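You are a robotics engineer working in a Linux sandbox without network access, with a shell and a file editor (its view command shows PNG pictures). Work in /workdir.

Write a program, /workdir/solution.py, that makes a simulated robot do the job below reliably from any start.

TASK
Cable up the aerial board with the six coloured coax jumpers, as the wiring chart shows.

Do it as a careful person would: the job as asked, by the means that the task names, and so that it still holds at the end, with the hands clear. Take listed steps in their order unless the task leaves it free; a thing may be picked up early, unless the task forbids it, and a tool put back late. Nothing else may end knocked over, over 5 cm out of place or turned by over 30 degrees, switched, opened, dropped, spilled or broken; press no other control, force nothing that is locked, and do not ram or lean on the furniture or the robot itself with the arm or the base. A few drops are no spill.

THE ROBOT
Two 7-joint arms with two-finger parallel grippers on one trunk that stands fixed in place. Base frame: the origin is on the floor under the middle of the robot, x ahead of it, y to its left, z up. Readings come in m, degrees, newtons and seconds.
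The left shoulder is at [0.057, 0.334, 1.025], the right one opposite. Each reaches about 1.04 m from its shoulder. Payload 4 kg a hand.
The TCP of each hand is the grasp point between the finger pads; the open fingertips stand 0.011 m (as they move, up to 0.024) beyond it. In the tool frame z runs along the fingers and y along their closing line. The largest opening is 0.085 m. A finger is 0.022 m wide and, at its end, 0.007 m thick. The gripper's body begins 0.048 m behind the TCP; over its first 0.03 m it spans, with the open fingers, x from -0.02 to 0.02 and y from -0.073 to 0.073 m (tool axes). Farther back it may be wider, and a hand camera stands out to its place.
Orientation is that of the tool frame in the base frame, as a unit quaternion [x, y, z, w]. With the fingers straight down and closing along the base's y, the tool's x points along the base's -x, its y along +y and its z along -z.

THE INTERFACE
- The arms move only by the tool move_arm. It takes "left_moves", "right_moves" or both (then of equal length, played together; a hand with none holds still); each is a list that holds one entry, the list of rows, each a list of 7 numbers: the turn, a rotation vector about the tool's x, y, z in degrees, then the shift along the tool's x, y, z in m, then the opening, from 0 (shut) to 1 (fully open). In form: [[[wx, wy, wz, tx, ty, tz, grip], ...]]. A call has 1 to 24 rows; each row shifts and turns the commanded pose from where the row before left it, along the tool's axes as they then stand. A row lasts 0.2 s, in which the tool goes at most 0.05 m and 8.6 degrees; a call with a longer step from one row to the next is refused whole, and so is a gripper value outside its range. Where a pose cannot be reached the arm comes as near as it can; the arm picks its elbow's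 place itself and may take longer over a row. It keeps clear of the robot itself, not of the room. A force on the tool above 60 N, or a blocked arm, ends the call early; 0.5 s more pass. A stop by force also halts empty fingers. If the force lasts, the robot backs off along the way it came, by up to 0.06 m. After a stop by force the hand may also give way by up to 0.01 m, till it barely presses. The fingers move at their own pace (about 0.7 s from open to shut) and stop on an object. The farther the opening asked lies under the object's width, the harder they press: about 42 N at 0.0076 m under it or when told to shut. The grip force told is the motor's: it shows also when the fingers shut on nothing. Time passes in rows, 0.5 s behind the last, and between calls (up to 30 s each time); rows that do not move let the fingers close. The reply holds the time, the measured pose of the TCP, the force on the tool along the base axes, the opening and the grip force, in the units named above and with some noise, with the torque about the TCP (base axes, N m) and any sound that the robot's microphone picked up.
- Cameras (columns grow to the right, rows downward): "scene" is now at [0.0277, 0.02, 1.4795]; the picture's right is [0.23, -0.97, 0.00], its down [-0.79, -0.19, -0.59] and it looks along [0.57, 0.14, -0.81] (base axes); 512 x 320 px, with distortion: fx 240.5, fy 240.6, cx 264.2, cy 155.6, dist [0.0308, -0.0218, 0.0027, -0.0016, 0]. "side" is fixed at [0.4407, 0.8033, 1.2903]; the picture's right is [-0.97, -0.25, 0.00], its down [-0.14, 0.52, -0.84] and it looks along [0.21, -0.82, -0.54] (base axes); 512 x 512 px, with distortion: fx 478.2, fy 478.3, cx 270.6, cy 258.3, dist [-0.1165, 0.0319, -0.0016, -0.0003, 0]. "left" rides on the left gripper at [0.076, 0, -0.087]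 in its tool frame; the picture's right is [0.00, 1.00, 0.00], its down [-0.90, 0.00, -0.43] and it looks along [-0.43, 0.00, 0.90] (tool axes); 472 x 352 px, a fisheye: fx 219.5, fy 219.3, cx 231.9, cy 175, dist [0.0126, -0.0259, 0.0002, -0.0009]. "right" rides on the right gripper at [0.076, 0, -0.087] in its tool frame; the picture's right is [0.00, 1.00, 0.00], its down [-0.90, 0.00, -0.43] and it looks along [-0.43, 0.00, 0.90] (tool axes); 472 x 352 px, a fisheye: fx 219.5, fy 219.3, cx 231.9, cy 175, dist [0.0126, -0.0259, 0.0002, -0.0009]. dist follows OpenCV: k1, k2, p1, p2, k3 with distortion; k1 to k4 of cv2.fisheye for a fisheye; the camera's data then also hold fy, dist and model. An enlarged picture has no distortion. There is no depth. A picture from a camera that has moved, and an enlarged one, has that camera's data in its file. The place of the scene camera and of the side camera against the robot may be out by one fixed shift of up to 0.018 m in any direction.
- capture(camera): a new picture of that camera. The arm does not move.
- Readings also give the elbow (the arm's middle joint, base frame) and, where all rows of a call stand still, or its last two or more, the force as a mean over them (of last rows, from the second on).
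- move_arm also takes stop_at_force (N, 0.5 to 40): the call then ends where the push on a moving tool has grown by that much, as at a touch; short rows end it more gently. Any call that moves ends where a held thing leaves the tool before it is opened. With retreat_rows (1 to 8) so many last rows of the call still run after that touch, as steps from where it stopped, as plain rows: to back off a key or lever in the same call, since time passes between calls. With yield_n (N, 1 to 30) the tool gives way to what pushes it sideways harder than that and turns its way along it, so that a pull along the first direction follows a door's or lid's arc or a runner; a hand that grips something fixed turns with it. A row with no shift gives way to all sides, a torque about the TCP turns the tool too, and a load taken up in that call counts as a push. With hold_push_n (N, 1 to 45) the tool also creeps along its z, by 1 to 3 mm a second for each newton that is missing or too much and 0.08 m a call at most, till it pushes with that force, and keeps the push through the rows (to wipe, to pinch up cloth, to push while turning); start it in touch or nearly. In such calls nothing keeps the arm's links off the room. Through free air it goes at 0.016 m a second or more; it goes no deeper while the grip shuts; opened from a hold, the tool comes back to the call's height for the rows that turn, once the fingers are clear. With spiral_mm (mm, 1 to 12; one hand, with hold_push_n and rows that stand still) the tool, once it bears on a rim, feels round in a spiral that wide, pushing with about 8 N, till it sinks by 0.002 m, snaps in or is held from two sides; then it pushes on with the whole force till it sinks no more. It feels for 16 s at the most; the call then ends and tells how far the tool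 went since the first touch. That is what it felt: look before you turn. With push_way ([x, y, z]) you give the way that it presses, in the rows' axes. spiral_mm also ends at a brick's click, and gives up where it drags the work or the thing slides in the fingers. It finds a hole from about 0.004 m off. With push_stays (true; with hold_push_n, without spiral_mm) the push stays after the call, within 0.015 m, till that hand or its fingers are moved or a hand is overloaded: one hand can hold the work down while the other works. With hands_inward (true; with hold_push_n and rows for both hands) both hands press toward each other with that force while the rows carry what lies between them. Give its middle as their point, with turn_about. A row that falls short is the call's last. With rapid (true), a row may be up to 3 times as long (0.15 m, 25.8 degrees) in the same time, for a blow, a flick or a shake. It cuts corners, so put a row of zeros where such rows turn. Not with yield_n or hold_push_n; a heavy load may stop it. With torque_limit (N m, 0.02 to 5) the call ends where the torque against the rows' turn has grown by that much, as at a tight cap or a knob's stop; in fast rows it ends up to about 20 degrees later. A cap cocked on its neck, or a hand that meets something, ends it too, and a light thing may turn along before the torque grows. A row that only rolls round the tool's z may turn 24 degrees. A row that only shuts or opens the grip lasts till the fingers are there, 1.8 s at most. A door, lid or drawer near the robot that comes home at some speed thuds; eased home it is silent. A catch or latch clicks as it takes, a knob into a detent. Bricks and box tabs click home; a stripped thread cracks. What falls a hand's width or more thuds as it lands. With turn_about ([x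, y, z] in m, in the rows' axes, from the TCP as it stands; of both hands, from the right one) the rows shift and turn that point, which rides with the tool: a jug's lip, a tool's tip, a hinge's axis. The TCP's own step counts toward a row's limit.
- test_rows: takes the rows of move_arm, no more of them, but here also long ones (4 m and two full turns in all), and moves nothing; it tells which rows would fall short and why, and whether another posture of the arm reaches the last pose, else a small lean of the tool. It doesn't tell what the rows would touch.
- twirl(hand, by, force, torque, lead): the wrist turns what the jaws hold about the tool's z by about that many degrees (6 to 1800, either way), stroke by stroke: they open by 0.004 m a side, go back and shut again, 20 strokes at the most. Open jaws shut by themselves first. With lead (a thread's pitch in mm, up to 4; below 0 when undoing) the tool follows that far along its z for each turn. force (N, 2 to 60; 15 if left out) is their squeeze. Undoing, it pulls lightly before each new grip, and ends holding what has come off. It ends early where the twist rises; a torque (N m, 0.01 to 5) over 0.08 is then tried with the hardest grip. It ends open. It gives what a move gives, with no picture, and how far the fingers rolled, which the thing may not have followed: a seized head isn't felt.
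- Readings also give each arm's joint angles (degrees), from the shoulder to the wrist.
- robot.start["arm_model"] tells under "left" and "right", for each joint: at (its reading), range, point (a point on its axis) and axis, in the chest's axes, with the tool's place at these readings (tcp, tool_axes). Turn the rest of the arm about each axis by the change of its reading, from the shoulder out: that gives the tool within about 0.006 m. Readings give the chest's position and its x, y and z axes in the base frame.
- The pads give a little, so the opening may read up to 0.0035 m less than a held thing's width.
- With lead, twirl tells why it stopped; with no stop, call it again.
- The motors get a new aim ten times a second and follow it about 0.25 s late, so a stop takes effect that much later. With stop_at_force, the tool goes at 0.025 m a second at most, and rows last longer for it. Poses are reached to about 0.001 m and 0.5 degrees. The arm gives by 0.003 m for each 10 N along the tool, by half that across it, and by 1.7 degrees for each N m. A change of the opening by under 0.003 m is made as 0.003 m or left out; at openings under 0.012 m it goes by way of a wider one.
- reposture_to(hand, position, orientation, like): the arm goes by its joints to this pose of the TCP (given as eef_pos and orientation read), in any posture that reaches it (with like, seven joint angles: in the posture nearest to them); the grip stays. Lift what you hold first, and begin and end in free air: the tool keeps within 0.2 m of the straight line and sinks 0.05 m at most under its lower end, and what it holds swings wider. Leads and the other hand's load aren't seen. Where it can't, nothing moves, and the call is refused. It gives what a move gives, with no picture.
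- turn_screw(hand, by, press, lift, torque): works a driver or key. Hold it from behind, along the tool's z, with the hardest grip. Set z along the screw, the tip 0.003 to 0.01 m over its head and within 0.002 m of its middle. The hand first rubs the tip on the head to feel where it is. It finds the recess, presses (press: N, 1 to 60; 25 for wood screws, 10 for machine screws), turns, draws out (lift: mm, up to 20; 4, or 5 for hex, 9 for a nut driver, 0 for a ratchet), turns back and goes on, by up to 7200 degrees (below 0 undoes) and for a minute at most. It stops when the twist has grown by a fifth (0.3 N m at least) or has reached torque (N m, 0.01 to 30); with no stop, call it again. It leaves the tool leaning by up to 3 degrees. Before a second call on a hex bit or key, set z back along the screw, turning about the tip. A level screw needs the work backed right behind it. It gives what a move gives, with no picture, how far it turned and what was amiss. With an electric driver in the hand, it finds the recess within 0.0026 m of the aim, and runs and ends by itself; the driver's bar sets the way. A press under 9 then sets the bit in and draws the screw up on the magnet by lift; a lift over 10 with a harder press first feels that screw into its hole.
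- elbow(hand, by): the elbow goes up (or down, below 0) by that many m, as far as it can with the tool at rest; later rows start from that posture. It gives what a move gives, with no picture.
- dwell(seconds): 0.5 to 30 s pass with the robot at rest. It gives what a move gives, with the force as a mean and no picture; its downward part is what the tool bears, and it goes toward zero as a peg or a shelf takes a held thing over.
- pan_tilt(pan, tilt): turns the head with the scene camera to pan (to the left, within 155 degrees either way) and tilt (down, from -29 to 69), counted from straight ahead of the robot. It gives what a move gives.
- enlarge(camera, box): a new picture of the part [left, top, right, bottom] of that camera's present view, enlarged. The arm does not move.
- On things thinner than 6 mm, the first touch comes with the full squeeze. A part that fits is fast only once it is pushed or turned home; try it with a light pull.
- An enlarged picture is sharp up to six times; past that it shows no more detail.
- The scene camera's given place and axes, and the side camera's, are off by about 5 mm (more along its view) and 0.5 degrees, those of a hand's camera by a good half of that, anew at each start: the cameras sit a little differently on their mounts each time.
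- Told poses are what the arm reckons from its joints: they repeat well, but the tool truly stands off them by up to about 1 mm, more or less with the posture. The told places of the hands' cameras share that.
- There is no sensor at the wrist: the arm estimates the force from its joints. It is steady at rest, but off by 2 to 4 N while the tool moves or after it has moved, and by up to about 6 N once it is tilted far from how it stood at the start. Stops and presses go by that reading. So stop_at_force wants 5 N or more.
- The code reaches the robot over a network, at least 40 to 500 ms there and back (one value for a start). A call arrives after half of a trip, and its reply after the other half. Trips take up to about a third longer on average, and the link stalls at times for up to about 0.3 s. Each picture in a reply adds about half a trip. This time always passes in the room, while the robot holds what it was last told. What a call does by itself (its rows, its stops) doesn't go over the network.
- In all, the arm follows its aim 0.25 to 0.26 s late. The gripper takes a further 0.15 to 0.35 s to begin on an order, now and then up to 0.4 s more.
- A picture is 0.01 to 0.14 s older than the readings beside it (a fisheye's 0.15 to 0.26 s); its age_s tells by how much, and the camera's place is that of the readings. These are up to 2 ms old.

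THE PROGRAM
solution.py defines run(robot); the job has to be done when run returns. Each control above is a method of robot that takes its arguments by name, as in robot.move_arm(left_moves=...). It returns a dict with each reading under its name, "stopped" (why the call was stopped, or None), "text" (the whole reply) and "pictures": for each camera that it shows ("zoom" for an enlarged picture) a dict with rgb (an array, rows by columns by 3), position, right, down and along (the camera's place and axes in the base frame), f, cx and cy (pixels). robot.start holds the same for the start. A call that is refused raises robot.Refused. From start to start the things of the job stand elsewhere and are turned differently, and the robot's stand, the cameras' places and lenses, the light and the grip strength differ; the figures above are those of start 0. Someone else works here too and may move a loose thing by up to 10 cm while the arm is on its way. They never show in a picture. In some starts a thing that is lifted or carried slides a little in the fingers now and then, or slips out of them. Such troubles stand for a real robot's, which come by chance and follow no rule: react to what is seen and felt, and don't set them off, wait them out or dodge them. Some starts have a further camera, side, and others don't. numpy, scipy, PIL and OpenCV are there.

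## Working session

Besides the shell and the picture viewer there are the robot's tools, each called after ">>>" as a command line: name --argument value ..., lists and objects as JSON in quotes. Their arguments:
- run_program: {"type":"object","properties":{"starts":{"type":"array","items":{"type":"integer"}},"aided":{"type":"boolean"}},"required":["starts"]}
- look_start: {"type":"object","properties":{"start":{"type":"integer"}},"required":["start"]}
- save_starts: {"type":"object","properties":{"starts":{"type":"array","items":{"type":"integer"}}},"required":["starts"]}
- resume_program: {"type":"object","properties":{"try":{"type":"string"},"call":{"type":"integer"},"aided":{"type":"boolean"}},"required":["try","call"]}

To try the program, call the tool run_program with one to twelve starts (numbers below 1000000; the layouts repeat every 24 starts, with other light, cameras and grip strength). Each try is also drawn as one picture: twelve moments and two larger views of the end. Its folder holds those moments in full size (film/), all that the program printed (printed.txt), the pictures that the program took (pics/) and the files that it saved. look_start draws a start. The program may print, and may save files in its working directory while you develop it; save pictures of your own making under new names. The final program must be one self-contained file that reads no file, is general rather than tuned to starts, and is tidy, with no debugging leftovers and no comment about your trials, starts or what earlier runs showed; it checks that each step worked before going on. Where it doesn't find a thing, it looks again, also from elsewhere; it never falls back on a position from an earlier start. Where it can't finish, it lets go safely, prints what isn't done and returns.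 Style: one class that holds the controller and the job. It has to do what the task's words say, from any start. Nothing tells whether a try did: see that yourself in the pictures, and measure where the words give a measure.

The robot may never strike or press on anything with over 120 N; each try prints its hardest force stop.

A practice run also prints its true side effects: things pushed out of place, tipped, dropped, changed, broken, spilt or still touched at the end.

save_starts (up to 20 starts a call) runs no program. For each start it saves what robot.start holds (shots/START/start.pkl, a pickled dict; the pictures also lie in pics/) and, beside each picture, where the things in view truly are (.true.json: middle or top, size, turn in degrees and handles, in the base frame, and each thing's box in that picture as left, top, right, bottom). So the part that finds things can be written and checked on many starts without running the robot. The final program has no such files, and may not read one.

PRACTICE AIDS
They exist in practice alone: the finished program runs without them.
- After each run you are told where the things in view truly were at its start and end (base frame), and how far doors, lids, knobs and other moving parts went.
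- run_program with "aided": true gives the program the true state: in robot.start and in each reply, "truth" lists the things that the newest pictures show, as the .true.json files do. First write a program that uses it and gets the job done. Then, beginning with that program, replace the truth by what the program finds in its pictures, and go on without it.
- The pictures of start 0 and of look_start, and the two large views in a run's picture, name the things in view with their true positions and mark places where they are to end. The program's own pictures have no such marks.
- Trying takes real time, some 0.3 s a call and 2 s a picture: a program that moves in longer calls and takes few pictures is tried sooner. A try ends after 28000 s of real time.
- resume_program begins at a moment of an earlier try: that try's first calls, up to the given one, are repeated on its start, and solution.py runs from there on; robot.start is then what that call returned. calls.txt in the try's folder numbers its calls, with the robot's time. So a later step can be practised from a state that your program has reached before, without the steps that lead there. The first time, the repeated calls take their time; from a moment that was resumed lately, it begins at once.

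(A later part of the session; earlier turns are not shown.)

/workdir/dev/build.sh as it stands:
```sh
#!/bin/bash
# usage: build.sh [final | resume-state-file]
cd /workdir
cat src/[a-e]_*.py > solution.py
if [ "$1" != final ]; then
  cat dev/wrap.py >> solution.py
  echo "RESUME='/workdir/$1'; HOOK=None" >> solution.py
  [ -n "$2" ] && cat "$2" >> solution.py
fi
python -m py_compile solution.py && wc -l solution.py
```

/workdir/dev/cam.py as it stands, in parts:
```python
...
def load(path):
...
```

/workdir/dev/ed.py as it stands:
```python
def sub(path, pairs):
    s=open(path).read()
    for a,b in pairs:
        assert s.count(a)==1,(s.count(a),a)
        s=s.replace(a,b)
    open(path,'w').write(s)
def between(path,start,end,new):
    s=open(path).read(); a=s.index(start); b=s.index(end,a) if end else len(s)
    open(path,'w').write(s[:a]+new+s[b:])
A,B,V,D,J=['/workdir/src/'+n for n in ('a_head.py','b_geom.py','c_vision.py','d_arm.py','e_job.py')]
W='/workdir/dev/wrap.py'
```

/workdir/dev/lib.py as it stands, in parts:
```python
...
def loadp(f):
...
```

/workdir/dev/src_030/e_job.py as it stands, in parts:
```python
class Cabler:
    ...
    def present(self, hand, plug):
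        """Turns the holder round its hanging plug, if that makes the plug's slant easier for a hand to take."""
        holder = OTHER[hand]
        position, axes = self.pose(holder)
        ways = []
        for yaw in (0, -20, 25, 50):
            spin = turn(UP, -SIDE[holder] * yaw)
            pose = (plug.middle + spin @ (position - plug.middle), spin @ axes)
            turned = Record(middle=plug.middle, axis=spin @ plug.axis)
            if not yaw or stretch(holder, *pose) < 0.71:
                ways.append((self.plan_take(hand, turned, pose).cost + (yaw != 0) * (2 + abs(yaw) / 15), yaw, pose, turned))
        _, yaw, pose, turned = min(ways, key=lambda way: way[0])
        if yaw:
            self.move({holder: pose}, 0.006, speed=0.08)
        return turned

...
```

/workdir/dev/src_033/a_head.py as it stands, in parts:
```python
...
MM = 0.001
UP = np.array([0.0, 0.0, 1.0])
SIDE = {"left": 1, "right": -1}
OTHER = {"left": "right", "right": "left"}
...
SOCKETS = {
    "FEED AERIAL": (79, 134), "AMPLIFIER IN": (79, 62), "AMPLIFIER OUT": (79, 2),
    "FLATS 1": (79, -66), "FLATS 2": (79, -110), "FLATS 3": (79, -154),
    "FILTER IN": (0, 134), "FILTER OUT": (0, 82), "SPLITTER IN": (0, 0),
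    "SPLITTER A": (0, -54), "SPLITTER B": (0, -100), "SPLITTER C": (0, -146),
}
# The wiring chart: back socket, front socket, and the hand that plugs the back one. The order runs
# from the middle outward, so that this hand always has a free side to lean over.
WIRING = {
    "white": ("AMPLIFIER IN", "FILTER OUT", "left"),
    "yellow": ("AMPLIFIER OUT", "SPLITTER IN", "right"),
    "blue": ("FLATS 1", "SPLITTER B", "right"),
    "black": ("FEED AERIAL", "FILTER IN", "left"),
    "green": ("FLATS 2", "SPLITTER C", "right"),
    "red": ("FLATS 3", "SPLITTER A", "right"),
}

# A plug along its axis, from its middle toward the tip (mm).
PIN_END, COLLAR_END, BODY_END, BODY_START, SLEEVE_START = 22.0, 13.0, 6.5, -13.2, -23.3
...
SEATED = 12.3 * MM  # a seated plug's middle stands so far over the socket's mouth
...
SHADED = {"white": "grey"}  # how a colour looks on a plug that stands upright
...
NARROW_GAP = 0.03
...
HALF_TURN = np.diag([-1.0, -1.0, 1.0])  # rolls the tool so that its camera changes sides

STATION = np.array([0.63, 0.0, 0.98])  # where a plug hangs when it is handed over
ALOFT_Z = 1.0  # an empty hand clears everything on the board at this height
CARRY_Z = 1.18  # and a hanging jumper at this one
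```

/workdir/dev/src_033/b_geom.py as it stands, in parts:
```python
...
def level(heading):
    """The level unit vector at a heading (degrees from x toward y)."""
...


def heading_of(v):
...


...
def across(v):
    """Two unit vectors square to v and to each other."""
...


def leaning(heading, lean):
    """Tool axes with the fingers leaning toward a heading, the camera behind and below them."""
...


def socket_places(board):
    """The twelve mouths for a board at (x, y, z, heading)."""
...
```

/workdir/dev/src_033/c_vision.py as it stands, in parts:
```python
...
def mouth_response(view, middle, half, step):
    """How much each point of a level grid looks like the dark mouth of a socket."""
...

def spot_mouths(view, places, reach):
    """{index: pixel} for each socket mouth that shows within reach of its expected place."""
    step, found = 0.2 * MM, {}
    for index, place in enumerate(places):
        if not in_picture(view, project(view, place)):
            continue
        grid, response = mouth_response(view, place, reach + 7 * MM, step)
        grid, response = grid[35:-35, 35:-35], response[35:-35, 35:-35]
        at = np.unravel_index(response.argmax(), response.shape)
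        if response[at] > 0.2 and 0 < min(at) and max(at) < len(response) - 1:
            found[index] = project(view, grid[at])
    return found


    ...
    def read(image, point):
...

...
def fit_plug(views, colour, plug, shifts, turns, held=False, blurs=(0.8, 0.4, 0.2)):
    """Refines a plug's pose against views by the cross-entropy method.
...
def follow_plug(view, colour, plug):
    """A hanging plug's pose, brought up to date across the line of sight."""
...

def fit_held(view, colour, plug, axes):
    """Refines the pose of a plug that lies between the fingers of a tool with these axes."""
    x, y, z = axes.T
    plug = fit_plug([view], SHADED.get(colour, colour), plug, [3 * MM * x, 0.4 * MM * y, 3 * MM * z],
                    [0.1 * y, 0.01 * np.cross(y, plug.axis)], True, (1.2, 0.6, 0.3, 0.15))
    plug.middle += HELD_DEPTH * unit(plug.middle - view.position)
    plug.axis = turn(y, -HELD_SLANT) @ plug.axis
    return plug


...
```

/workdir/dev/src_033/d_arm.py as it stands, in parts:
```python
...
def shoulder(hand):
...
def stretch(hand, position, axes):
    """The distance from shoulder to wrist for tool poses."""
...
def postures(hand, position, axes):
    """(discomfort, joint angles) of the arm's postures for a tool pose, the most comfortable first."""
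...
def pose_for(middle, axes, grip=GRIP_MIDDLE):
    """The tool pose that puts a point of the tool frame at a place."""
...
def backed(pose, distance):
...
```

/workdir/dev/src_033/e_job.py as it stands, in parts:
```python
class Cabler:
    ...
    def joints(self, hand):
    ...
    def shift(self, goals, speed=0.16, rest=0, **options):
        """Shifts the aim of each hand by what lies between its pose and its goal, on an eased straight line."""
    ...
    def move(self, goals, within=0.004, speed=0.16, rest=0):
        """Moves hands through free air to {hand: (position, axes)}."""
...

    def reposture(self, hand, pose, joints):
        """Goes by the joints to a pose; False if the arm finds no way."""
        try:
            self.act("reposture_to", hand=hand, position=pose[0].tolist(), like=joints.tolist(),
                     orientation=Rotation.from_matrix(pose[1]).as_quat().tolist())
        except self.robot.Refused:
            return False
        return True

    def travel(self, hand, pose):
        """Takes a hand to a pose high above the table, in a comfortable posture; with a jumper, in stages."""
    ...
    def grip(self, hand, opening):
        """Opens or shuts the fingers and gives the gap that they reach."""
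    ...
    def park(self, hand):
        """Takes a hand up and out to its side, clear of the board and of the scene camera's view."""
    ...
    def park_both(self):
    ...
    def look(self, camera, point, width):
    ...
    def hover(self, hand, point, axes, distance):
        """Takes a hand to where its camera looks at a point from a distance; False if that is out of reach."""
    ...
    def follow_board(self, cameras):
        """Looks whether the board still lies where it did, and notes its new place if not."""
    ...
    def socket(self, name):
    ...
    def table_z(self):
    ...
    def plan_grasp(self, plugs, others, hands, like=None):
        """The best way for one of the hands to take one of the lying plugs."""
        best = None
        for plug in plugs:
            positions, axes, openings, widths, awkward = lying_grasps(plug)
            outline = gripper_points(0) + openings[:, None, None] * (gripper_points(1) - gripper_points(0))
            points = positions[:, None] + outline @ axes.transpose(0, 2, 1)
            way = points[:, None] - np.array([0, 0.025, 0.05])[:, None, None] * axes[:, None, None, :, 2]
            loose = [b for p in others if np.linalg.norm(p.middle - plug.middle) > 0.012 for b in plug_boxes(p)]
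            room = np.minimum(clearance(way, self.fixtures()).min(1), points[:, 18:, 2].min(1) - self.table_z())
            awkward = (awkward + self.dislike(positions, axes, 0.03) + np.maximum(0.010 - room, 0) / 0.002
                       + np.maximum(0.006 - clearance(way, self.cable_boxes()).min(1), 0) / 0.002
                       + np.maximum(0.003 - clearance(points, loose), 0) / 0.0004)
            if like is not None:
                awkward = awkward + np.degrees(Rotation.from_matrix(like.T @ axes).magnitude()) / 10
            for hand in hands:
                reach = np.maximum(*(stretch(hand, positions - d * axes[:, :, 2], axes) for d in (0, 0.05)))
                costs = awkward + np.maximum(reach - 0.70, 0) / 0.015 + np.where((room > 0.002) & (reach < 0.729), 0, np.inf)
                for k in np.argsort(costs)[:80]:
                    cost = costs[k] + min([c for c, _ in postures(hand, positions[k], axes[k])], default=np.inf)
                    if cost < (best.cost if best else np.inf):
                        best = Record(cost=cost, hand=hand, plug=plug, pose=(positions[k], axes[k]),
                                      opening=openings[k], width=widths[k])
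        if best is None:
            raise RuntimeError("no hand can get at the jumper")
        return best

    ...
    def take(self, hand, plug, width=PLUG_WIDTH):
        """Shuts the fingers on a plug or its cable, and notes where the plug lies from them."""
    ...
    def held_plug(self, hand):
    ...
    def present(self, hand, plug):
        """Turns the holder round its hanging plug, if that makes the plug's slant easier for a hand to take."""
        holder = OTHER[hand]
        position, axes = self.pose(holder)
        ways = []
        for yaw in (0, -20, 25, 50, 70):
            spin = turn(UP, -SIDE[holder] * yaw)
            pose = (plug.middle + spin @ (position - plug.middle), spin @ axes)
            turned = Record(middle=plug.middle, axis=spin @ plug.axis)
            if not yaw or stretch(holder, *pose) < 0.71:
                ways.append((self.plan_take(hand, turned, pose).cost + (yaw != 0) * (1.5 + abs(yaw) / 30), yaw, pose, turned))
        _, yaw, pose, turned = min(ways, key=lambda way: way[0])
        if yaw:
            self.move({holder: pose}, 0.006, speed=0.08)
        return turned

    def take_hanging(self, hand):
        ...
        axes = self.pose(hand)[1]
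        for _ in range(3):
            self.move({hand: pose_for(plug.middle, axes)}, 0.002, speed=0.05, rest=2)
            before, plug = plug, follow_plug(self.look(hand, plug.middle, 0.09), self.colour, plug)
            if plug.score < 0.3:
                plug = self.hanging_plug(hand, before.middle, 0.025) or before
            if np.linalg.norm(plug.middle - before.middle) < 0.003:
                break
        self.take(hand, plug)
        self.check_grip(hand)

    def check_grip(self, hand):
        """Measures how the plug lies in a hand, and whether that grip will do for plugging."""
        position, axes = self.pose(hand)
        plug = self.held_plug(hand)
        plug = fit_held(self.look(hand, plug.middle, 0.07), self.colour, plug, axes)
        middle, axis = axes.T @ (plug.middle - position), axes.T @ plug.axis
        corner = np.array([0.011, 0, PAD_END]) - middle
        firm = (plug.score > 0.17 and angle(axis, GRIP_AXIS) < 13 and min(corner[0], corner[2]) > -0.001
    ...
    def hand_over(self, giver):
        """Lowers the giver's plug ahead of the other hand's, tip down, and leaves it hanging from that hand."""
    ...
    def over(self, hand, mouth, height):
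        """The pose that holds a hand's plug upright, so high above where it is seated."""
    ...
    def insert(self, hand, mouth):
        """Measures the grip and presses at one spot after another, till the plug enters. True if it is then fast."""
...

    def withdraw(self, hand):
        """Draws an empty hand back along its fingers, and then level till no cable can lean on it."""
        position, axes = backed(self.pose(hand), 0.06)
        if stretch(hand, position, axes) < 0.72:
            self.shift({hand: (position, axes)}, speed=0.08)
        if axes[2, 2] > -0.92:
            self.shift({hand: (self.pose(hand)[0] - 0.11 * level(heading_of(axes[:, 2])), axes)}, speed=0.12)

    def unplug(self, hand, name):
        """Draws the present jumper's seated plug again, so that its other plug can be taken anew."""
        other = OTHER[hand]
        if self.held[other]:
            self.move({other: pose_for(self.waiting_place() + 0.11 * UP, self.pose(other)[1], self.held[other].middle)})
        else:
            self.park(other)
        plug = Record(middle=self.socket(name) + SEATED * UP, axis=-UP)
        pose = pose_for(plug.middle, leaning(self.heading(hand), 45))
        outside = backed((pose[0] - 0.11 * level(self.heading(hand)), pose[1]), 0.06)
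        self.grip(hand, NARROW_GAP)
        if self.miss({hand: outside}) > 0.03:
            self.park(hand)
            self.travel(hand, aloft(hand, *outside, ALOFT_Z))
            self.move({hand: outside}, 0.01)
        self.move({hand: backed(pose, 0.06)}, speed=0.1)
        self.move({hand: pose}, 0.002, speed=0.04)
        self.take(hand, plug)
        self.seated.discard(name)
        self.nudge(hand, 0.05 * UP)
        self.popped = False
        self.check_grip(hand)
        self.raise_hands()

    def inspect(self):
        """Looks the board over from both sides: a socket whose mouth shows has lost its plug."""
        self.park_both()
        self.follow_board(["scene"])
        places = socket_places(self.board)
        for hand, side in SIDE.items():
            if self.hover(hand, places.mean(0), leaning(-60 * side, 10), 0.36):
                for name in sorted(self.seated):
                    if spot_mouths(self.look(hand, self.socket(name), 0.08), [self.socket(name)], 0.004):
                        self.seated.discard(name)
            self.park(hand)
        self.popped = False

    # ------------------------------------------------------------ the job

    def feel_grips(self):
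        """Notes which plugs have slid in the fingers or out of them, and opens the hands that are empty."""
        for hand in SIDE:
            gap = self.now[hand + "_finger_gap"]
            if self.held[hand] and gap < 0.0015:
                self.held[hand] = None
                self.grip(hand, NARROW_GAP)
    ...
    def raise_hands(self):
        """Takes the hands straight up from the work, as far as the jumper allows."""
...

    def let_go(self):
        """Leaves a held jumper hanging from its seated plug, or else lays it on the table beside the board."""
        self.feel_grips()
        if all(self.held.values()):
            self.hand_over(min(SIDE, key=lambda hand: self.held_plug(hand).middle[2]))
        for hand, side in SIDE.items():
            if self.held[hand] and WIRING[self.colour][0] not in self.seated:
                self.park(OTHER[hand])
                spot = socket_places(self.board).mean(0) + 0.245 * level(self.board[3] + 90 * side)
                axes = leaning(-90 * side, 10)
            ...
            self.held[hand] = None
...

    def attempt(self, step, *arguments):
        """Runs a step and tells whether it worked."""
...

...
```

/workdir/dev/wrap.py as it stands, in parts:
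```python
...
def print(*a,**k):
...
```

View /tmp/m.jpg

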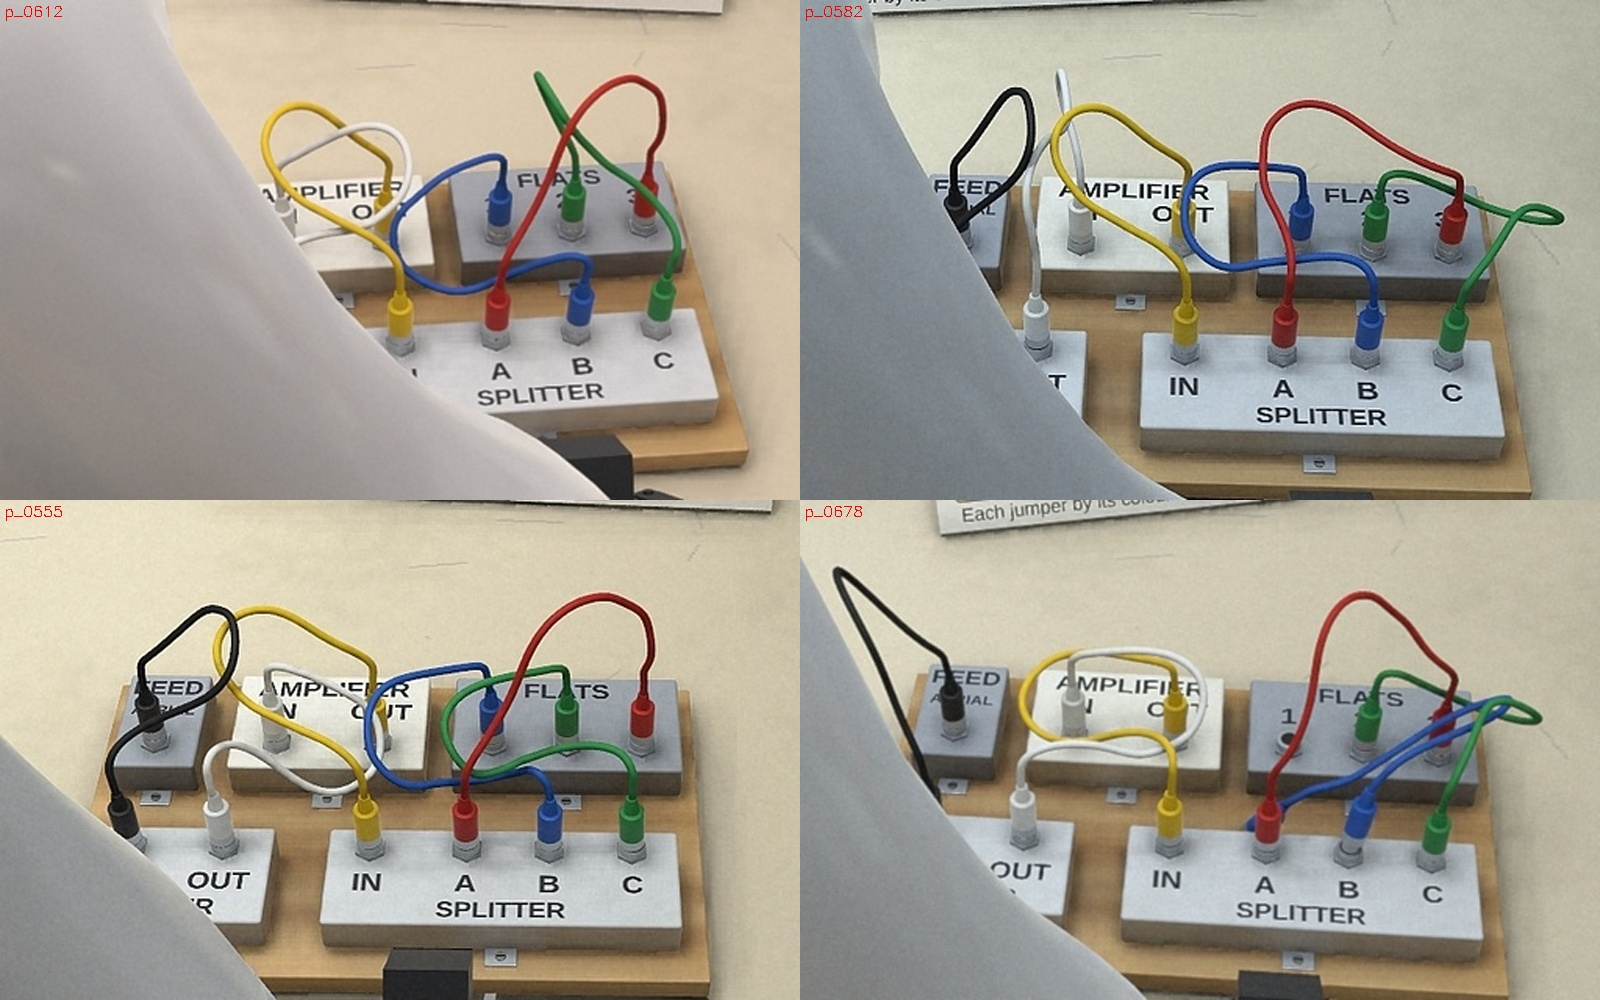

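View /workdir/runs/033_start8/film.png

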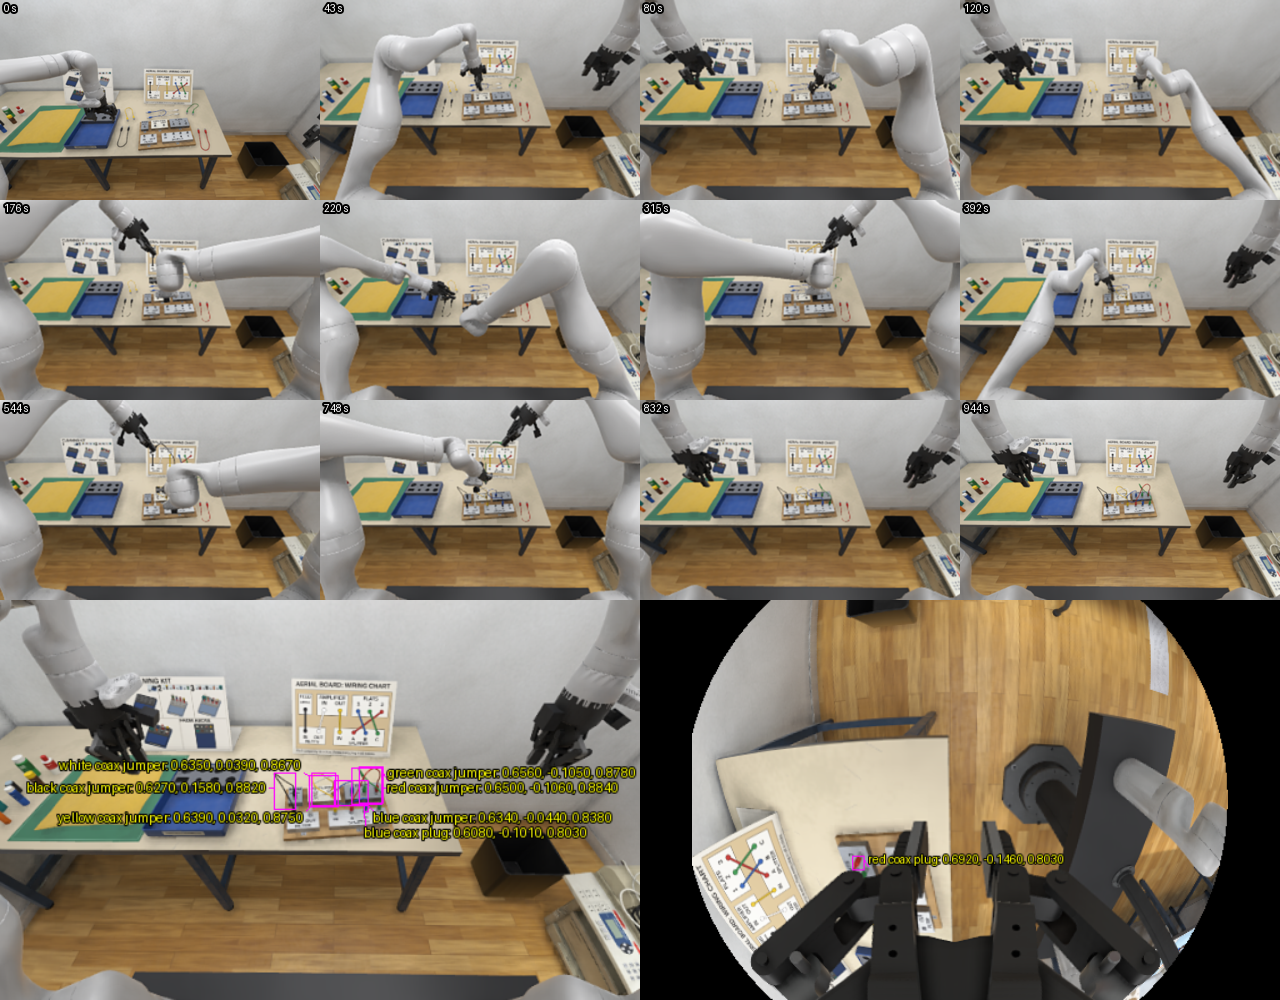

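```bash
cd /workdir && cat dev/lib.py | head -30; cat > /tmp/t1.py <<'E'
exec(open('/workdir/dev/lib.py').read()) if False else None
import numpy as np
exec(''.join(open('/workdir/src/'+n).read() for n in ('a_head.py','b_geom.py','c_vision.py','d_arm.py')))
np.set_printoptions(precision=2,suppress=True,linewidth=200)
for board in ([0.59,0.09,0.791,8],[0.59,0.09,0.791,-4],[0.64,0.09,0.791,8],[0.64,-0.055,0.791,-4]):
    P=dict(zip(SOCKETS,socket_places(np.array(board))))
    print(board)
    for n,dx in (('FILTER IN',-0.04),('FILTER IN',0),('FILTER OUT',0),('SPLITTER IN',0)):
      for hd in (0,):
        for h in (0,0.2):
            pose=pose_for(P[n]+(SEATED+h)*UP+[dx,0,0],leaning(board[3]+hd,45))
            r=postures('left',*pose)
            print('  ',n,dx,h,'D %.2f'%stretch('left',*pose),r and ('%.1f'%r[0][0],np.round(r[0][1])))
E
python /tmp/t1.py; grep "move left" runs/033_start8/log.txt | awk '$1>170 && $1<216' | cut -c1-130 | tail -22
```

```text
import sys,json,pickle,glob,time
exec(''.join(open(f).read() for f in sorted(glob.glob('/workdir/src/[a-d]_*.py'))))
np.set_printoptions(precision=3,suppress=True,linewidth=200)
def toview(d):
    return Record(rgb=d['rgb'],position=np.array(d['position'],float),axes=np.array([d['right'],d['down'],d['along']],float),f=d['f'],centre=np.array([d['cx'],d['cy']]))
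def loadv(path):
    d=json.load(open(path[:-4]+'.json')); d['rgb']=cv2.imread(path)[:,:,::-1].copy(); return toview(d)
def draw(view,plugs,crop=None,size=256,held=False,text=None):
    k=1; im=view.rgb[:,:,::-1].copy(); o=np.zeros(2)
    if crop is not None:
        c=project(view,plugs[0].middle); h=crop/pixel_size(view,plugs[0].middle); k=size/(2*h); o=c-h
        im=cv2.warpAffine(im,np.array([[k,0,-k*o[0]],[0,k,-k*o[1]]]),(size,size),flags=cv2.INTER_CUBIC)
    for p in plugs:
        P,N=plug_outline(p.middle[None],p.axis[None],view.position,held)
        for u in (project(view,P[0])-o)*k: cv2.circle(im,(int(u[0]*16),int(u[1]*16)),12,(255,0,255),-1,cv2.LINE_AA,4)
    if text: cv2.putText(im,text,(3,14),0,0.45,(0,0,255),1)
    return im
def sheet(ims,cols,out='/workdir/v/m.png'):
    ims=list(ims)
    while len(ims)%cols: ims.append(np.zeros_like(ims[0]))
    cv2.imwrite(out,np.vstack([np.hstack(ims[r:r+cols]) for r in range(0,len(ims),cols)]))
def loadp(f):
    d=pickle.load(open(f,'rb')); d['view']=Record(**d['view']); return Record(**d)
[0.59, 0.09, 0.791, 8]
   FILTER IN -0.04 0 D 0.28 []
   FILTER IN -0.04 0.2 D 0.36 ('0.6', array([-20.,  10., -58., 124.,  75.,  39.,  79.]))
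   FILTER IN 0 0 D 0.32 ('1.1', array([ 19.,  40., -11., 131., 133.,  43.,  16.]))
   FILTER IN 0 0.2 D 0.38 ('0.3', array([ -9.,  13., -43., 119.,  75.,  36.,  83.]))
   FILTER OUT 0 0 D 0.35 ('0.6', array([ 26.,  41., -11., 125., 122.,  41.,  22.]))
   FILTER OUT 0 0.2 D 0.41 ('0.1', array([  6.,  17., -35., 114.,  73.,  41.,  81.]))
   SPLITTER IN 0 0 D 0.41 ('0.1', array([ 35.,  44., -10., 114., 105.,  41.,  34.]))
   SPLITTER IN 0 0.2 D 0.46 ('0.1', array([ 23.,  23., -26., 103.,  69.,  48.,  81.]))
[0.59, 0.09, 0.791, -4]
   FILTER IN -0.04 0 D 0.29 []
   FILTER IN -0.04 0.2 D 0.36 ('0.8', array([-41.,  16., -73., 124.,  82.,  30.,  91.]))
   FILTER IN 0 0 D 0.32 ('1.0', array([  9.,  40., -11., 130., 156.,  38.,  15.]))
   FILTER IN 0 0.2 D 0.39 ('0.5', array([-34.,  21., -66., 118.,  82.,  32.,  95.]))
   FILTER OUT 0 0 D 0.34 ('0.8', array([ 18.,  41., -11., 127., 145.,  37.,  18.]))
   FILTER OUT 0 0.2 D 0.40 ('0.3', array([-18.,  20., -55., 116.,  80.,  34.,  91.]))
   SPLITTER IN 0 0 D 0.38 ('0.3', array([ 30.,  42., -10., 120., 127.,  36.,  27.]))
   SPLITTER IN 0 0.2 D 0.43 ('0.1', array([ 14.,  19., -30., 109.,  72.,  36.,  89.]))
[0.64, 0.09, 0.791, 8]
   FILTER IN -0.04 0 D 0.33 ('1.0', array([ 18.,  40., -11., 130., 133.,  41.,  18.]))
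   FILTER IN -0.04 0.2 D 0.39 ('0.3', array([ -7.,  14., -41., 118.,  75.,  36.,  84.]))
   FILTER IN 0 0 D 0.36 ('0.4', array([ 16.,  42., -11., 123., 131.,  37.,  24.]))
   FILTER IN 0 0.2 D 0.42 ('0.1', array([ -2.,  18., -32., 112.,  73.,  34.,  89.]))
   FILTER OUT 0 0 D 0.39 ('0.1', array([ 23.,  43., -10., 117., 120.,  37.,  30.]))
   FILTER OUT 0 0.2 D 0.45 ('0.1', array([  9.,  21., -28., 107.,  71.,  39.,  88.]))
   SPLITTER IN 0 0 D 0.45 ('0.0', array([ 32.,  46., -10., 106., 103.,  38.,  42.]))
   SPLITTER IN 0 0.2 D 0.50 ('0.1', array([ 23.,  27., -22.,  96.,  67.,  46.,  88.]))
[0.64, -0.055, 0.791, -4]
   FILTER IN -0.04 0 D 0.40 ('0.1', array([ 30.,  43., -10., 116., 124.,  34.,  31.]))
   FILTER IN -0.04 0.2 D 0.45 ('0.1', array([ 17.,  22., -27., 105.,  70.,  36.,  92.]))
   FILTER IN 0 0 D 0.43 ('0.0', array([ 23.,  46., -15., 109., 120.,  34.,  41.]))
   FILTER IN 0 0.2 D 0.48 ('0.2', array([ 17.,  25., -24.,  99.,  67.,  34.,  98.]))
   FILTER OUT 0 0 D 0.46 ('0.0', array([ 30.,  48., -15., 104., 110.,  35.,  47.]))
   FILTER OUT 0 0.2 D 0.51 ('0.2', array([ 25.,  28., -21.,  94.,  65.,  39.,  97.]))
   SPLITTER IN 0 0 D 0.51 ('0.1', array([41., 51., -9., 93., 93., 34., 58.]))
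   SPLITTER IN 0 0.2 D 0.56 ('0.2', array([ 36.,  34., -18.,  83.,  62.,  46.,  97.]))
171 300    move left 3 [0.5524, -0.0083, 1.0146] [ 54.  29.  -6. 106.  86.  53.  54.] [3.0, -0.4, 0.0] 0.06
172 301    move left 3 [0.4643, -0.0154, 1.0155] [ 62.  26. -10. 112.  81.  62.  49.] [2.8, -1.3, -0.5] 0.06
173 302    move left 3 [0.4646, -0.0153, 1.0152] [ 62.  26. -10. 112.  81.  62.  49.] [2.7, -1.4, -0.4] 0.0596
175 306    move left 3 [0.4994, -0.0127, 1.048] [ 40.  23. -25.  97.  62.  60.  80.] [-0.7, -0.2, -1.3] 0.0596
178 310    move left 5 [0.5514, -0.0228, 1.0566] [ 38.  27. -24.  90.  62.  59.  86.] [-1.1, -0.9, -1.7] 0.0596
181 313    move left 8 [0.5866, -0.0196, 1.0211] [ 36.  31. -22.  89.  66.  54.  84.] [-0.1, -0.4, -0.2] 0.0596
183 316    move left 3 [0.5867, -0.0191, 1.0206] [ 36.  31. -22.  89.  66.  54.  84.] [-0.5, -0.8, -0.2] 0.014
185 318    move left 9 [0.5588, -0.0077, 1.0501] [ 38.  26. -22.  94.  68.  56.  81.] [0.1, -1.5, -1.6] 0.014
186 320    move left 5 [0.5465, -0.0065, 1.0203] [ 40.  27. -21.  99.  71.  55.  74.] [0.4, 0.0, 0.3] 0.014
187 322    move left 8 [0.5472, -0.0056, 0.9203] [ 43.  36. -16. 105.  85.  50.  54.] [0.0, -1.2, 0.4] 0.014
203 340    move left 5 [0.5882, -0.0032, 0.8802] [ 41.  43. -14. 102.  91.  46.  52.] [0.0, -0.7, 0.8] 0.014
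205 342    move left 5 [0.5888, -0.0022, 0.8448] [ 42.  47. -13. 103.  95.  46.  45.] [0.8, -1.8, -0.4] 0.014
207 344    move left 2 [0.5882, -0.002, 0.833] [ 42.  48. -12. 103.  98.  46.  43.] [-0.5, -1.4, 0.2] 0.014
208 345    move left 4 [0.588, -0.0023, 0.8257] [ 42.  49. -12. 103.  99.  46.  41.] [-2.8, 0.4, 10.5] 0.014
209 346    move left 2 [0.5879, -0.0023, 0.8248] [ 42.  49. -12. 104. 100.  46.  40.] [-0.4, -0.5, 14.9] 0.014
210 347    move left 3 [0.5873, -0.002, 0.8202] [ 42.  50. -12. 104. 102.  47.  37.] [-1.6, -0.2, 22.2] 0.014
211 349    move left 5 [0.588, -0.0023, 0.8203] [ 42.  49. -12. 103. 100.  46.  40.] [3.6, -2.0, -3.1] 0.014
212 351    move left 3 [0.5881, -0.0023, 0.8204] [ 42.  49. -12. 103.  99.  46.  41.] [0.5, -1.0, 0.2] 0.0296
213 352    move left 4 [0.5426, -0.0067, 0.8627] [ 45.  43. -14. 108.  93.  49.  43.] [1.0, 0.1, -2.2] 0.0296
214 354    move left 5 [0.4331, -0.0163, 0.8627] [ 56.  40. -18. 116.  88.  57.  33.] [1.6, -0.8, 0.3] 0.0296
```

```bash
cd /workdir && ls dev shots | head -80; python - <<'E'
import json,glob
f=sorted(glob.glob('/workdir/shots/0/pics/*scene*.true.json'))
print(f)
for t in json.load(open(f[0])): print(t if 'plug' not in t['name'] and 'jumper' not in t['name'] else t['name'])
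E
```

```text
dev:
L
ba.py
ba0.pkl
base.py
build.sh
cam.py
ed.py
h1.py
h2.py
h3.py
hook1.py
kin.py
lib.py
mont.py
src_027
src_030
src_033
t1.py
t2.py
t3.py
t4.py
t5.py
t6.py
t7.py
t8.py
t_fit.py
t_hang.py
t_held.py
t_held2.py
t_kin.py
t_ly.py
t_probe.py
t_prof.py
t_scene.py
t_survey2.py
t_survey3.py
t_survey4.py
t_tilt.py
t_twist.py
var1.py
wrap.py

shots:
0
1
10
11
12
13
14
15
16
17
18
19
2
20
21
22
23
3
4
5
6
7
8
9
['/workdir/shots/0/pics/000_scene.true.json']Traceback (most recent call last):
  File "<stdin>", line 4, in <module>
TypeError: string indices must be integers, not 'str'
```

```bash
cd /workdir && python - <<'E'
import json,glob
d=json.load(open('/workdir/shots/0/pics/000_scene.true.json'))
print(d.keys() if isinstance(d,dict) else type(d))
for k,v in d.items():
    if isinstance(v,list):
        for t in v: print(t if 'plug' not in t['name'] and 'jumper' not in t['name'] else t['name'])
E
cat dev/t_twist.py | head -30
```

```text
dict_keys(['time_s', 'things'])
black coax jumper
black coax plug
black coax plug
white coax jumper
white coax plug
white coax plug
yellow coax jumper
yellow coax plug
yellow coax plug
red coax jumper
red coax plug
red coax plug
blue coax jumper
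blue coax plug
blue coax plug
green coax jumper
import sys,re; sys.path.insert(0,'/workdir/dev')
from lib import *
exec(open('/workdir/src/e_job.py').read())
for run in sys.argv[1:]:
    log=open(f'runs/{run}/log.txt').read().split('\n'); last={}
    for l in log:
        m=re.match(r'(\d+) \d+ carry_to_board',l)
        if m:
            try: d,n=pickle.load(open(f'runs/{run}/s_{int(m[1]):04d}.pkl','rb'))
            except FileNotFoundError: continue
            C=Cabler.__new__(Cabler); vars(C).update(d)
            if not hasattr(C,'errors'): C.errors={k:np.zeros(13) for k in('left','right')}
            pl={h:C.held_plug(h) for h in SIDE}
            if abs(pl['left'].middle[2]-pl['right'].middle[2])<0.08: continue
            back,front,bh=WIRING[C.colour]; fh=OTHER[bh]
            keeper=max(SIDE,key=lambda h:pl[h].middle[2])
            th={}
            for h in SIDE:
                a=aligned(C.pose(h)[1],C.held[h].axis,-UP); b=C.over(h,np.zeros(3),0)[1]
                th[h]=np.degrees(Rotation.from_matrix(b@a.T).as_rotvec()[2])
            off=pl[bh].middle-pl[fh].middle
            phi=(heading_of(C.socket(back)-C.socket(front))-heading_of(off)+180)%360-180
            last[C.colour]='%s keeper %s off %.0f phi %.0f th keeper %.0f taker %.0f twist %.0f'%(C.colour.ljust(6),'back ' if keeper==bh else 'front',np.hypot(*off[:2])*1000,phi,th[keeper],th[OTHER[keeper]],2*phi-sum(th.values()))
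    print(run); print('\n'.join('  '+v for v in last.values()))
```

```bash
cd /workdir && cat > /tmp/t2.py <<'E'
import sys,re; sys.path.insert(0,'/workdir/dev')
from lib import *
exec(open('/workdir/src/e_job.py').read())
import os
COL={n:c for c,(b,f,_) in WIRING.items() for n in (b,f)}
for run in sorted(glob.glob('runs/03[0-3]_*')):
    ps=sorted(glob.glob(run+'/p_*.jpg')); ss=sorted(glob.glob(run+'/s_*.pkl'))
    for p in ps:
        n=int(p[-8:-4]); v=loadp(f'{run}/v_{n:04d}.pkl').view
        later=[s for s in ss if int(s[-8:-4])>=n]
        d,_=pickle.load(open((later or ss[::-1])[0],'rb'))
        seated=set(d['seated']) if later else set(SOCKETS)
        P=socket_places(d['board']); out=[]
        if len(seated) not in (2,6,10,12): continue
        for name,pl in zip(SOCKETS,P):
            step=0.2*MM
            g,r=mouth_response(v,pl,0.004+7*MM,step); m=r[35:-35,35:-35].max()
            f=fit_plug([v],SHADED.get(COL[name],COL[name]),Record(middle=pl+SEATED*UP,axis=-UP),1.5*MM*np.array(across(pl-v.position)),np.zeros((0,3)),blurs=(0.8,0.5))
            out.append('%s%s %2.0f/%2.0f'%(COL[name][:3],'*' if name in seated else ' ',m*100,f.score*100))
        print(run[5:],n,' '.join(out))
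E
python /tmp/t2.py
```

```text
030_start11 140 bla  76/ 9 whi* 15/30 yel  76/ 5 blu  75/ 3 gre   1/ 3 red   1/ 3 bla  81/ 1 whi*  6/40 yel  80/ 6 red   3/ 3 blu   1/ 3 gre   1/ 3
030_start11 424 bla   1/ 3 whi*  1/ 9 yel* 14/30 blu* 14/43 gre  71/ 4 red  75/ 5 bla   1/ 3 whi*  1/ 7 yel*  1/ 3 red  65/ 6 blu* 20/36 gre  78/ 7
030_start11 629 bla*  1/ 3 whi*  0/ 9 yel*  7/ 9 blu* 12/43 gre* 20/26 red  38/ 1 bla*  1/ 2 whi*  1/10 yel*  1/ 3 red   1/ 1 blu* 19/37 gre* 19/40
030_start11 713 bla*  1/ 3 whi* 10/35 yel* 15/ 7 blu* 11/19 gre* 16/43 red* 15/39 bla*  1/ 3 whi*  1/ 8 yel*  7/39 red* 11/34 blu* 18/39 gre* 20/38
030_start5 294 bla  53/ 2 whi*  9/37 yel  90/ 5 blu  94/ 2 gre   0/ 3 red   0/ 3 bla  100/ 8 whi*  7/37 yel  90/ 6 red   0/ 2 blu   0/ 3 gre   0/ 3
030_start5 512 bla   1/ 3 whi* 10/34 yel* 11/ 7 blu* 18/54 gre  94/ 4 red  93/ 3 bla   0/ 3 whi*  0/ 9 yel*  9/45 red  101/ 6 blu* 20/43 gre  94/ 7
030_start5 799 bla*  0/ 3 whi*  0/ 9 yel* 13/ 4 blu* 17/49 gre* 17/53 red  49/ 2 bla*  0/ 3 whi*  0/ 9 yel*  0/ 3 red   1/ 1 blu* 20/38 gre* 16/42
030_start5 887 bla* 30/ 7 whi* 12/33 yel* 12/10 blu* 14/ 9 gre* 17/54 red* 17/50 bla*  0/ 3 whi*  1/23 yel* 10/42 red* 21/45 blu* 20/32 gre* 17/42
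030_start8 149 bla  72/ 7 whi* 12/35 yel  59/ 4 blu  70/ 4 gre  69/ 6 red   2/ 4 bla  74/ 6 whi* 10/44 yel  72/ 6 red  74/ 6 blu  11/ 3 gre   0/ 3
032_start8 135 bla  72/ 8 whi* 11/34 yel  72/ 4 blu  70/ 3 gre  69/ 6 red  69/ 7 bla  75/ 6 whi*  5/39 yel  73/ 7 red  74/ 6 blu  74/ 6 gre   0/ 3
033_start1 128 bla  68/ 6 whi* 12/33 yel  70/ 4 blu   3/ 2 gre   1/ 3 red   1/ 2 bla  73/ 8 whi*  6/35 yel  70/ 6 red   0/ 3 blu   1/ 2 gre   1/ 3
033_start1 393 bla   1/ 3 whi* 13/34 yel* 18/29 blu* 15/48 gre  66/ 6 red  66/ 2 bla   1/ 3 whi*  1/ 9 yel*  7/34 red  72/ 6 blu* 19/36 gre  71/ 6
033_start1 665 bla   1/ 2 whi*  1/ 7 yel*  1/ 2 blu   3/ 4 gre*  1/ 2 red*  0/ 2 bla  20/41 whi   6/13 yel*  2/ 2 red   1/ 2 blu   0/ 2 gre*  1/ 3
033_start10 129 bla  105/ 6 whi*  9/37 yel  102/ 6 blu   1/ 4 gre   0/ 3 red   1/ 3 bla  98/ 7 whi*  6/37 yel  99/ 7 red   1/ 3 blu   1/ 3 gre   0/ 3
033_start10 302 bla  47/ 5 whi*  8/12 yel* 13/21 blu* 18/33 gre  104/ 5 red  102/ 4 bla   1/ 2 whi*  1/13 yel* 10/39 red  114/ 8 blu* 22/50 gre  96/ 6
033_start10 472 bla*  1/ 3 whi*  6/ 9 yel* 14/19 blu* 16/24 gre* 14/32 red  102/ 2 bla*  1/ 3 whi*  1/ 9 yel* 14/36 red  113/ 7 blu* 22/45 gre* 24/44
033_start10 555 bla* 36/29 whi*  8/13 yel* 23/ 7 blu* 12/17 gre* 23/48 red* 19/53 bla* 55/42 whi*  5/37 yel* 10/41 red* 24/43 blu* 22/43 gre* 25/36
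033_start2 131 bla  105/ 8 whi*  9/40 yel  105/ 6 blu  101/ 4 gre   2/ 3 red   1/ 2 bla  96/ 6 whi* 11/46 yel  99/ 6 red  101/ 6 blu   1/ 3 gre   1/ 3
033_start2 303 bla   1/ 3 whi*  9/36 yel* 14/44 blu* 19/40 gre  99/ 2 red  101/ 2 bla   1/ 3 whi*  1/ 9 yel* 10/34 red  97/ 6 blu* 23/46 gre  97/ 7
033_start2 472 bla*  1/ 3 whi*  1/ 9 yel* 14/44 blu* 19/38 gre* 20/46 red  97/ 3 bla*  1/ 3 whi*  1/ 9 yel*  1/ 3 red  99/ 7 blu* 22/45 gre* 23/43
033_start2 582 bla* 38/19 whi*  8/41 yel* 13/20 blu* 18/45 gre* 19/46 red* 20/47 bla*  1/ 3 whi* 11/44 yel* 10/33 red* 24/40 blu* 22/46 gre* 22/43
033_start8 131 bla  71/ 7 whi* 11/30 yel  71/ 4 blu  70/ 3 gre  68/ 6 red  68/ 4 bla  75/ 6 whi*  8/41 yel  73/ 6 red  73/ 6 blu  74/ 5 gre   0/ 3
033_start8 301 bla   0/ 3 whi*  0/ 9 yel*  1/ 6 blu* 14/41 gre  67/ 4 red  68/ 5 bla   0/ 3 whi*  0/ 9 yel*  0/ 3 red  72/ 7 blu* 19/37 gre  72/ 7
033_start8 529 bla*  0/ 3 whi*  0/10 yel*  0/ 3 blu*  0/ 3 gre* 16/49 red  67/ 1 bla*  0/ 3 whi*  0/ 8 yel*  0/ 3 red   0/ 3 blu*  0/ 5 gre* 20/37
033_start8 612 bla*  0/ 3 whi*  4/21 yel* 16/ 4 blu* 14/47 gre* 17/45 red* 15/19 bla*  0/ 3 whi*  0/ 9 yel*  8/35 red* 19/43 blu* 19/34 gre* 19/36
```

```bash
cd /workdir && python - <<'E'
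exec(open('/workdir/dev/ed.py').read())
between(A,'# The wiring chart','# A plug along its axis','''# The wiring chart: back socket, front socket, and the hand that plugs the back one. The order runs
# from left to right, so that this hand always has a free side to lean over.
WIRING = {
    "black": ("FEED AERIAL", "FILTER IN", "left"),
    "white": ("AMPLIFIER IN", "FILTER OUT", "right"),
    "yellow": ("AMPLIFIER OUT", "SPLITTER IN", "right"),
    "blue": ("FLATS 1", "SPLITTER B", "right"),
    "green": ("FLATS 2", "SPLITTER C", "right"),
    "red": ("FLATS 3", "SPLITTER A", "right"),
}

''')
sub(V,[('def spot_mouths(view, places, reach):','def spot_mouths(view, places, reach, least=0.2):'),('if response[at] > 0.2 and','if response[at] > least and'),
('''def fit_held(''','''def shows_empty(view, colour, mouth):
    """Whether a socket's mouth shows plainly, and no plug of a colour shows on it."""
    plug = Record(middle=mouth + SEATED * UP, axis=-UP)
    return bool(spot_mouths(view, [mouth], 0.004, 0.48)) and follow_plug(view, colour, plug).score < 0.15


def fit_held(''')])
sub(J,[('for yaw in (0, -20, 25, 50, 70):','for yaw in (0, -20, 25, 50):'),
('''            if not yaw or stretch(holder, *pose) < 0.71:
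''','''            if not yaw or (stretch(holder, *pose) < 0.71 and self.within_reach(holder, pose)):
'''),
('''    def reposture(self, hand, pose, joints):''','''    def within_reach(self, hand, pose):
        """Whether an arm gets to a pose without a great change of its posture."""
        return any(np.abs(joints - self.joints(hand)).max() < 70 for _, joints in postures(hand, *pose))

    def reposture(self, hand, pose, joints):'''),
('''        self.take(hand, plug)
        self.check_grip(hand)

    def check_grip''','''        self.take(hand, plug)
        self.check_grip(hand)
        if hand == "right" and self.order_matters():
            self.held[holder].firm = False

    def order_matters(self):
        """Whether the left hand should take its plug last. The cable's arch then leans away from the free sockets."""
        return self.colour != list(WIRING)[-1]

    def check_grip'''),
('''                costs = awkward + np.maximum(reach - 0.70, 0) / 0.015 + np.where((room > 0.002) & (reach < 0.729), 0, np.inf)
''','''                costs = (awkward + np.maximum(reach - 0.70, 0) / 0.015 + 2 * (hand == "right" and self.order_matters())
                         + np.where((room > 0.002) & (reach < 0.729), 0, np.inf))
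'''),
])
between(J,'    def withdraw(self, hand):','    def unplug(','''    def withdraw(self, hand):
        """Draws an empty hand back along its fingers and then level, and lifts it over a cable that holds it back."""
        position, axes = backed(self.pose(hand), 0.06)
        if stretch(hand, position, axes) < 0.72:
            self.shift({hand: (position, axes)}, stop_at_force=GENTLE + 3)
        ahead = level(heading_of(axes[:, 2]))
        goals = [self.pose(hand)[0] - back * ahead for back in (0.11, 0.07, 0.03)]
        goals = [goal for goal in goals if 0.29 < stretch(hand, goal, axes) < 0.72]
        for _ in range(4 if goals and axes[2, 2] > -0.92 else 0):
            self.shift({hand: (np.append(goals[0][:2], self.pose(hand)[0][2]), axes)}, stop_at_force=GENTLE)
            if not self.now["stopped"]:
                break
            self.shift({hand: (self.pose(hand)[0] + 0.02 * ahead + 0.035 * UP, axes)}, stop_at_force=GENTLE)

''')
between(J,'    def inspect(self):','    # ------------------------------------------------------------ the job','''    def inspect(self):
        """Looks which socket has lost its plug: with the scene camera and, if that shows none, from both sides."""
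        self.park_both()
        self.follow_board(["scene"])
        middle = socket_places(self.board).mean(0)
        for camera in ("scene", *SIDE):
            if camera in SIDE and not self.hover(camera, middle, leaning(-50 * SIDE[camera], 25), 0.4):
                continue
            view = self.look(camera, middle, 0.42)
            lost = {name for colour, ends in WIRING.items() for name in self.seated.intersection(ends)
                    if shows_empty(view, colour, self.socket(name))}
            self.seated -= lost
            self.park_both()
            if lost:
                break
        self.popped = False

''')
between(J,'    def let_go(self):','    def attempt(','''    def lay_down(self, hand):
        """Lowers a hanging jumper onto the table, beside the board."""
        self.park(OTHER[hand])
        spot = socket_places(self.board).mean(0) + 0.245 * level(self.board[3] + 90 * SIDE[hand])
        high, low = np.append(spot[:2] + [0.06, 0], CARRY_Z), np.append(spot[:2], self.table_z() + 0.07)
        axes = leaning(heading_of(spot - shoulder(hand)), 35) @ (HALF_TURN if self.held[hand].axis[0] < 0 else np.eye(3))
        self.travel(hand, (high, axes))
        self.move({hand: (low, axes)}, 0.01, speed=0.1)

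    def let_go(self):
        """Leaves a held jumper hanging from its seated plug, or else on the table."""
        self.feel_grips()
        if all(self.held.values()):
            self.hand_over(min(SIDE, key=lambda hand: self.held_plug(hand).middle[2]))
        for hand in SIDE:
            if self.held[hand] and self.seated.isdisjoint(WIRING[self.colour]):
                self.lay_down(hand)
            self.held[hand] = None
            self.grip(hand, NARROW_GAP)
        self.raise_hands()

''')
sub(A,[('STATION = np','GENTLE = 7.0  # a pull of so many newtons neither draws a plug nor shifts the board\nSTATION = np')])
E
cat > /tmp/t3.py <<'E'
import sys; sys.path.insert(0,'/workdir/dev')
from lib import *
for b in ([0.59,0.09,0.791,8],[0.59,0.09,0.791,-4],[0.64,0.09,0.791,8],[0.64,-0.055,0.791,-4],[0.59,-0.055,0.791,8],[0.64,0.09,0.791,-4]):
    b=np.array(b); out=[]
    for hand in SIDE:
        spot=socket_places(b).mean(0)+0.245*level(b[3]+90*SIDE[hand])
        for flip in (np.eye(3),HALF_TURN):
            axes=leaning(heading_of(spot-shoulder(hand)),35)@flip
            r=[postures(hand,p,axes) for p in (np.append(spot[:2]+[0.06,0],CARRY_Z),np.append(spot[:2],0.81))]
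            out.append([('%.1f'%x[0][0],int(x[0][1][5]),int(x[0][1][6])) if x else None for x in r])
    print(b,out)
    P=dict(zip(SOCKETS,socket_places(b)))
    print('  amp in',[round(stretch('right',*pose_for(P['AMPLIFIER IN']+(SEATED+h)*UP,leaning(b[3]+80,45))),3) for h in (0,0.18)])
E
python /tmp/t3.py
```

```text
[0.59  0.09  0.791 8.   ] [[('1.3', 65, 151), ('0.8', 29, 64)], [('0.0', 55, -5), ('0.9', 29, -115)], [('2.1', 70, 159), ('0.6', 27, 90)], [('0.0', 61, -2), ('0.6', 27, -89)]]
  amp in [np.float64(0.65), np.float64(0.678)]
[ 0.59   0.09   0.791 -4.   ] [[('1.6', 66, 155), ('0.5', 29, 78)], [('0.0', 58, -4), ('0.6', 29, -101)], [('1.6', 67, 154), ('0.6', 26, 72)], [('0.0', 57, -2), ('0.6', 30, -103)]]
  amp in [np.float64(0.615), np.float64(0.645)]
[0.64  0.09  0.791 8.   ] [[('1.6', 66, 155), ('0.5', 29, 79)], [('0.0', 58, -4), ('0.6', 29, -100)], [('2.8', 74, 165), ('0.7', 26, 104)], [('0.0', 68, -1), ('0.6', 26, -75)]]
  amp in [np.float64(0.695), np.float64(0.722)]
[ 0.64  -0.055  0.791 -4.   ] [[('2.4', 72, 162), ('0.6', 26, 97)], [('0.0', 65, -1), ('0.6', 26, -82)], [('1.7', 67, 156), ('0.5', 28, 82)], [('0.0', 59, -4), ('0.6', 28, -97)]]
  amp in [np.float64(0.618), np.float64(0.648)]
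[ 0.59  -0.055  0.791  8.   ] [[('1.5', 65, 155), ('0.6', 27, 69)], [('0.0', 56, -2), ('0.7', 30, -106)], [('1.7', 67, 157), ('0.5', 28, 84)], [('0.0', 60, -4), ('0.6', 28, -95)]]
  amp in [np.float64(0.604), np.float64(0.635)]
[ 0.64   0.09   0.791 -4.   ] [[('2.0', 69, 160), ('0.6', 27, 91)], [('0.0', 62, -3), ('0.6', 27, -88)], [('2.0', 69, 158), ('0.6', 27, 88)], [('0.0', 61, -2), ('0.6', 27, -91)]]
  amp in [np.float64(0.66), np.float64(0.688)]
```

```bash
cd /workdir && dev/build.sh
```

```text
1546 solution.py
```

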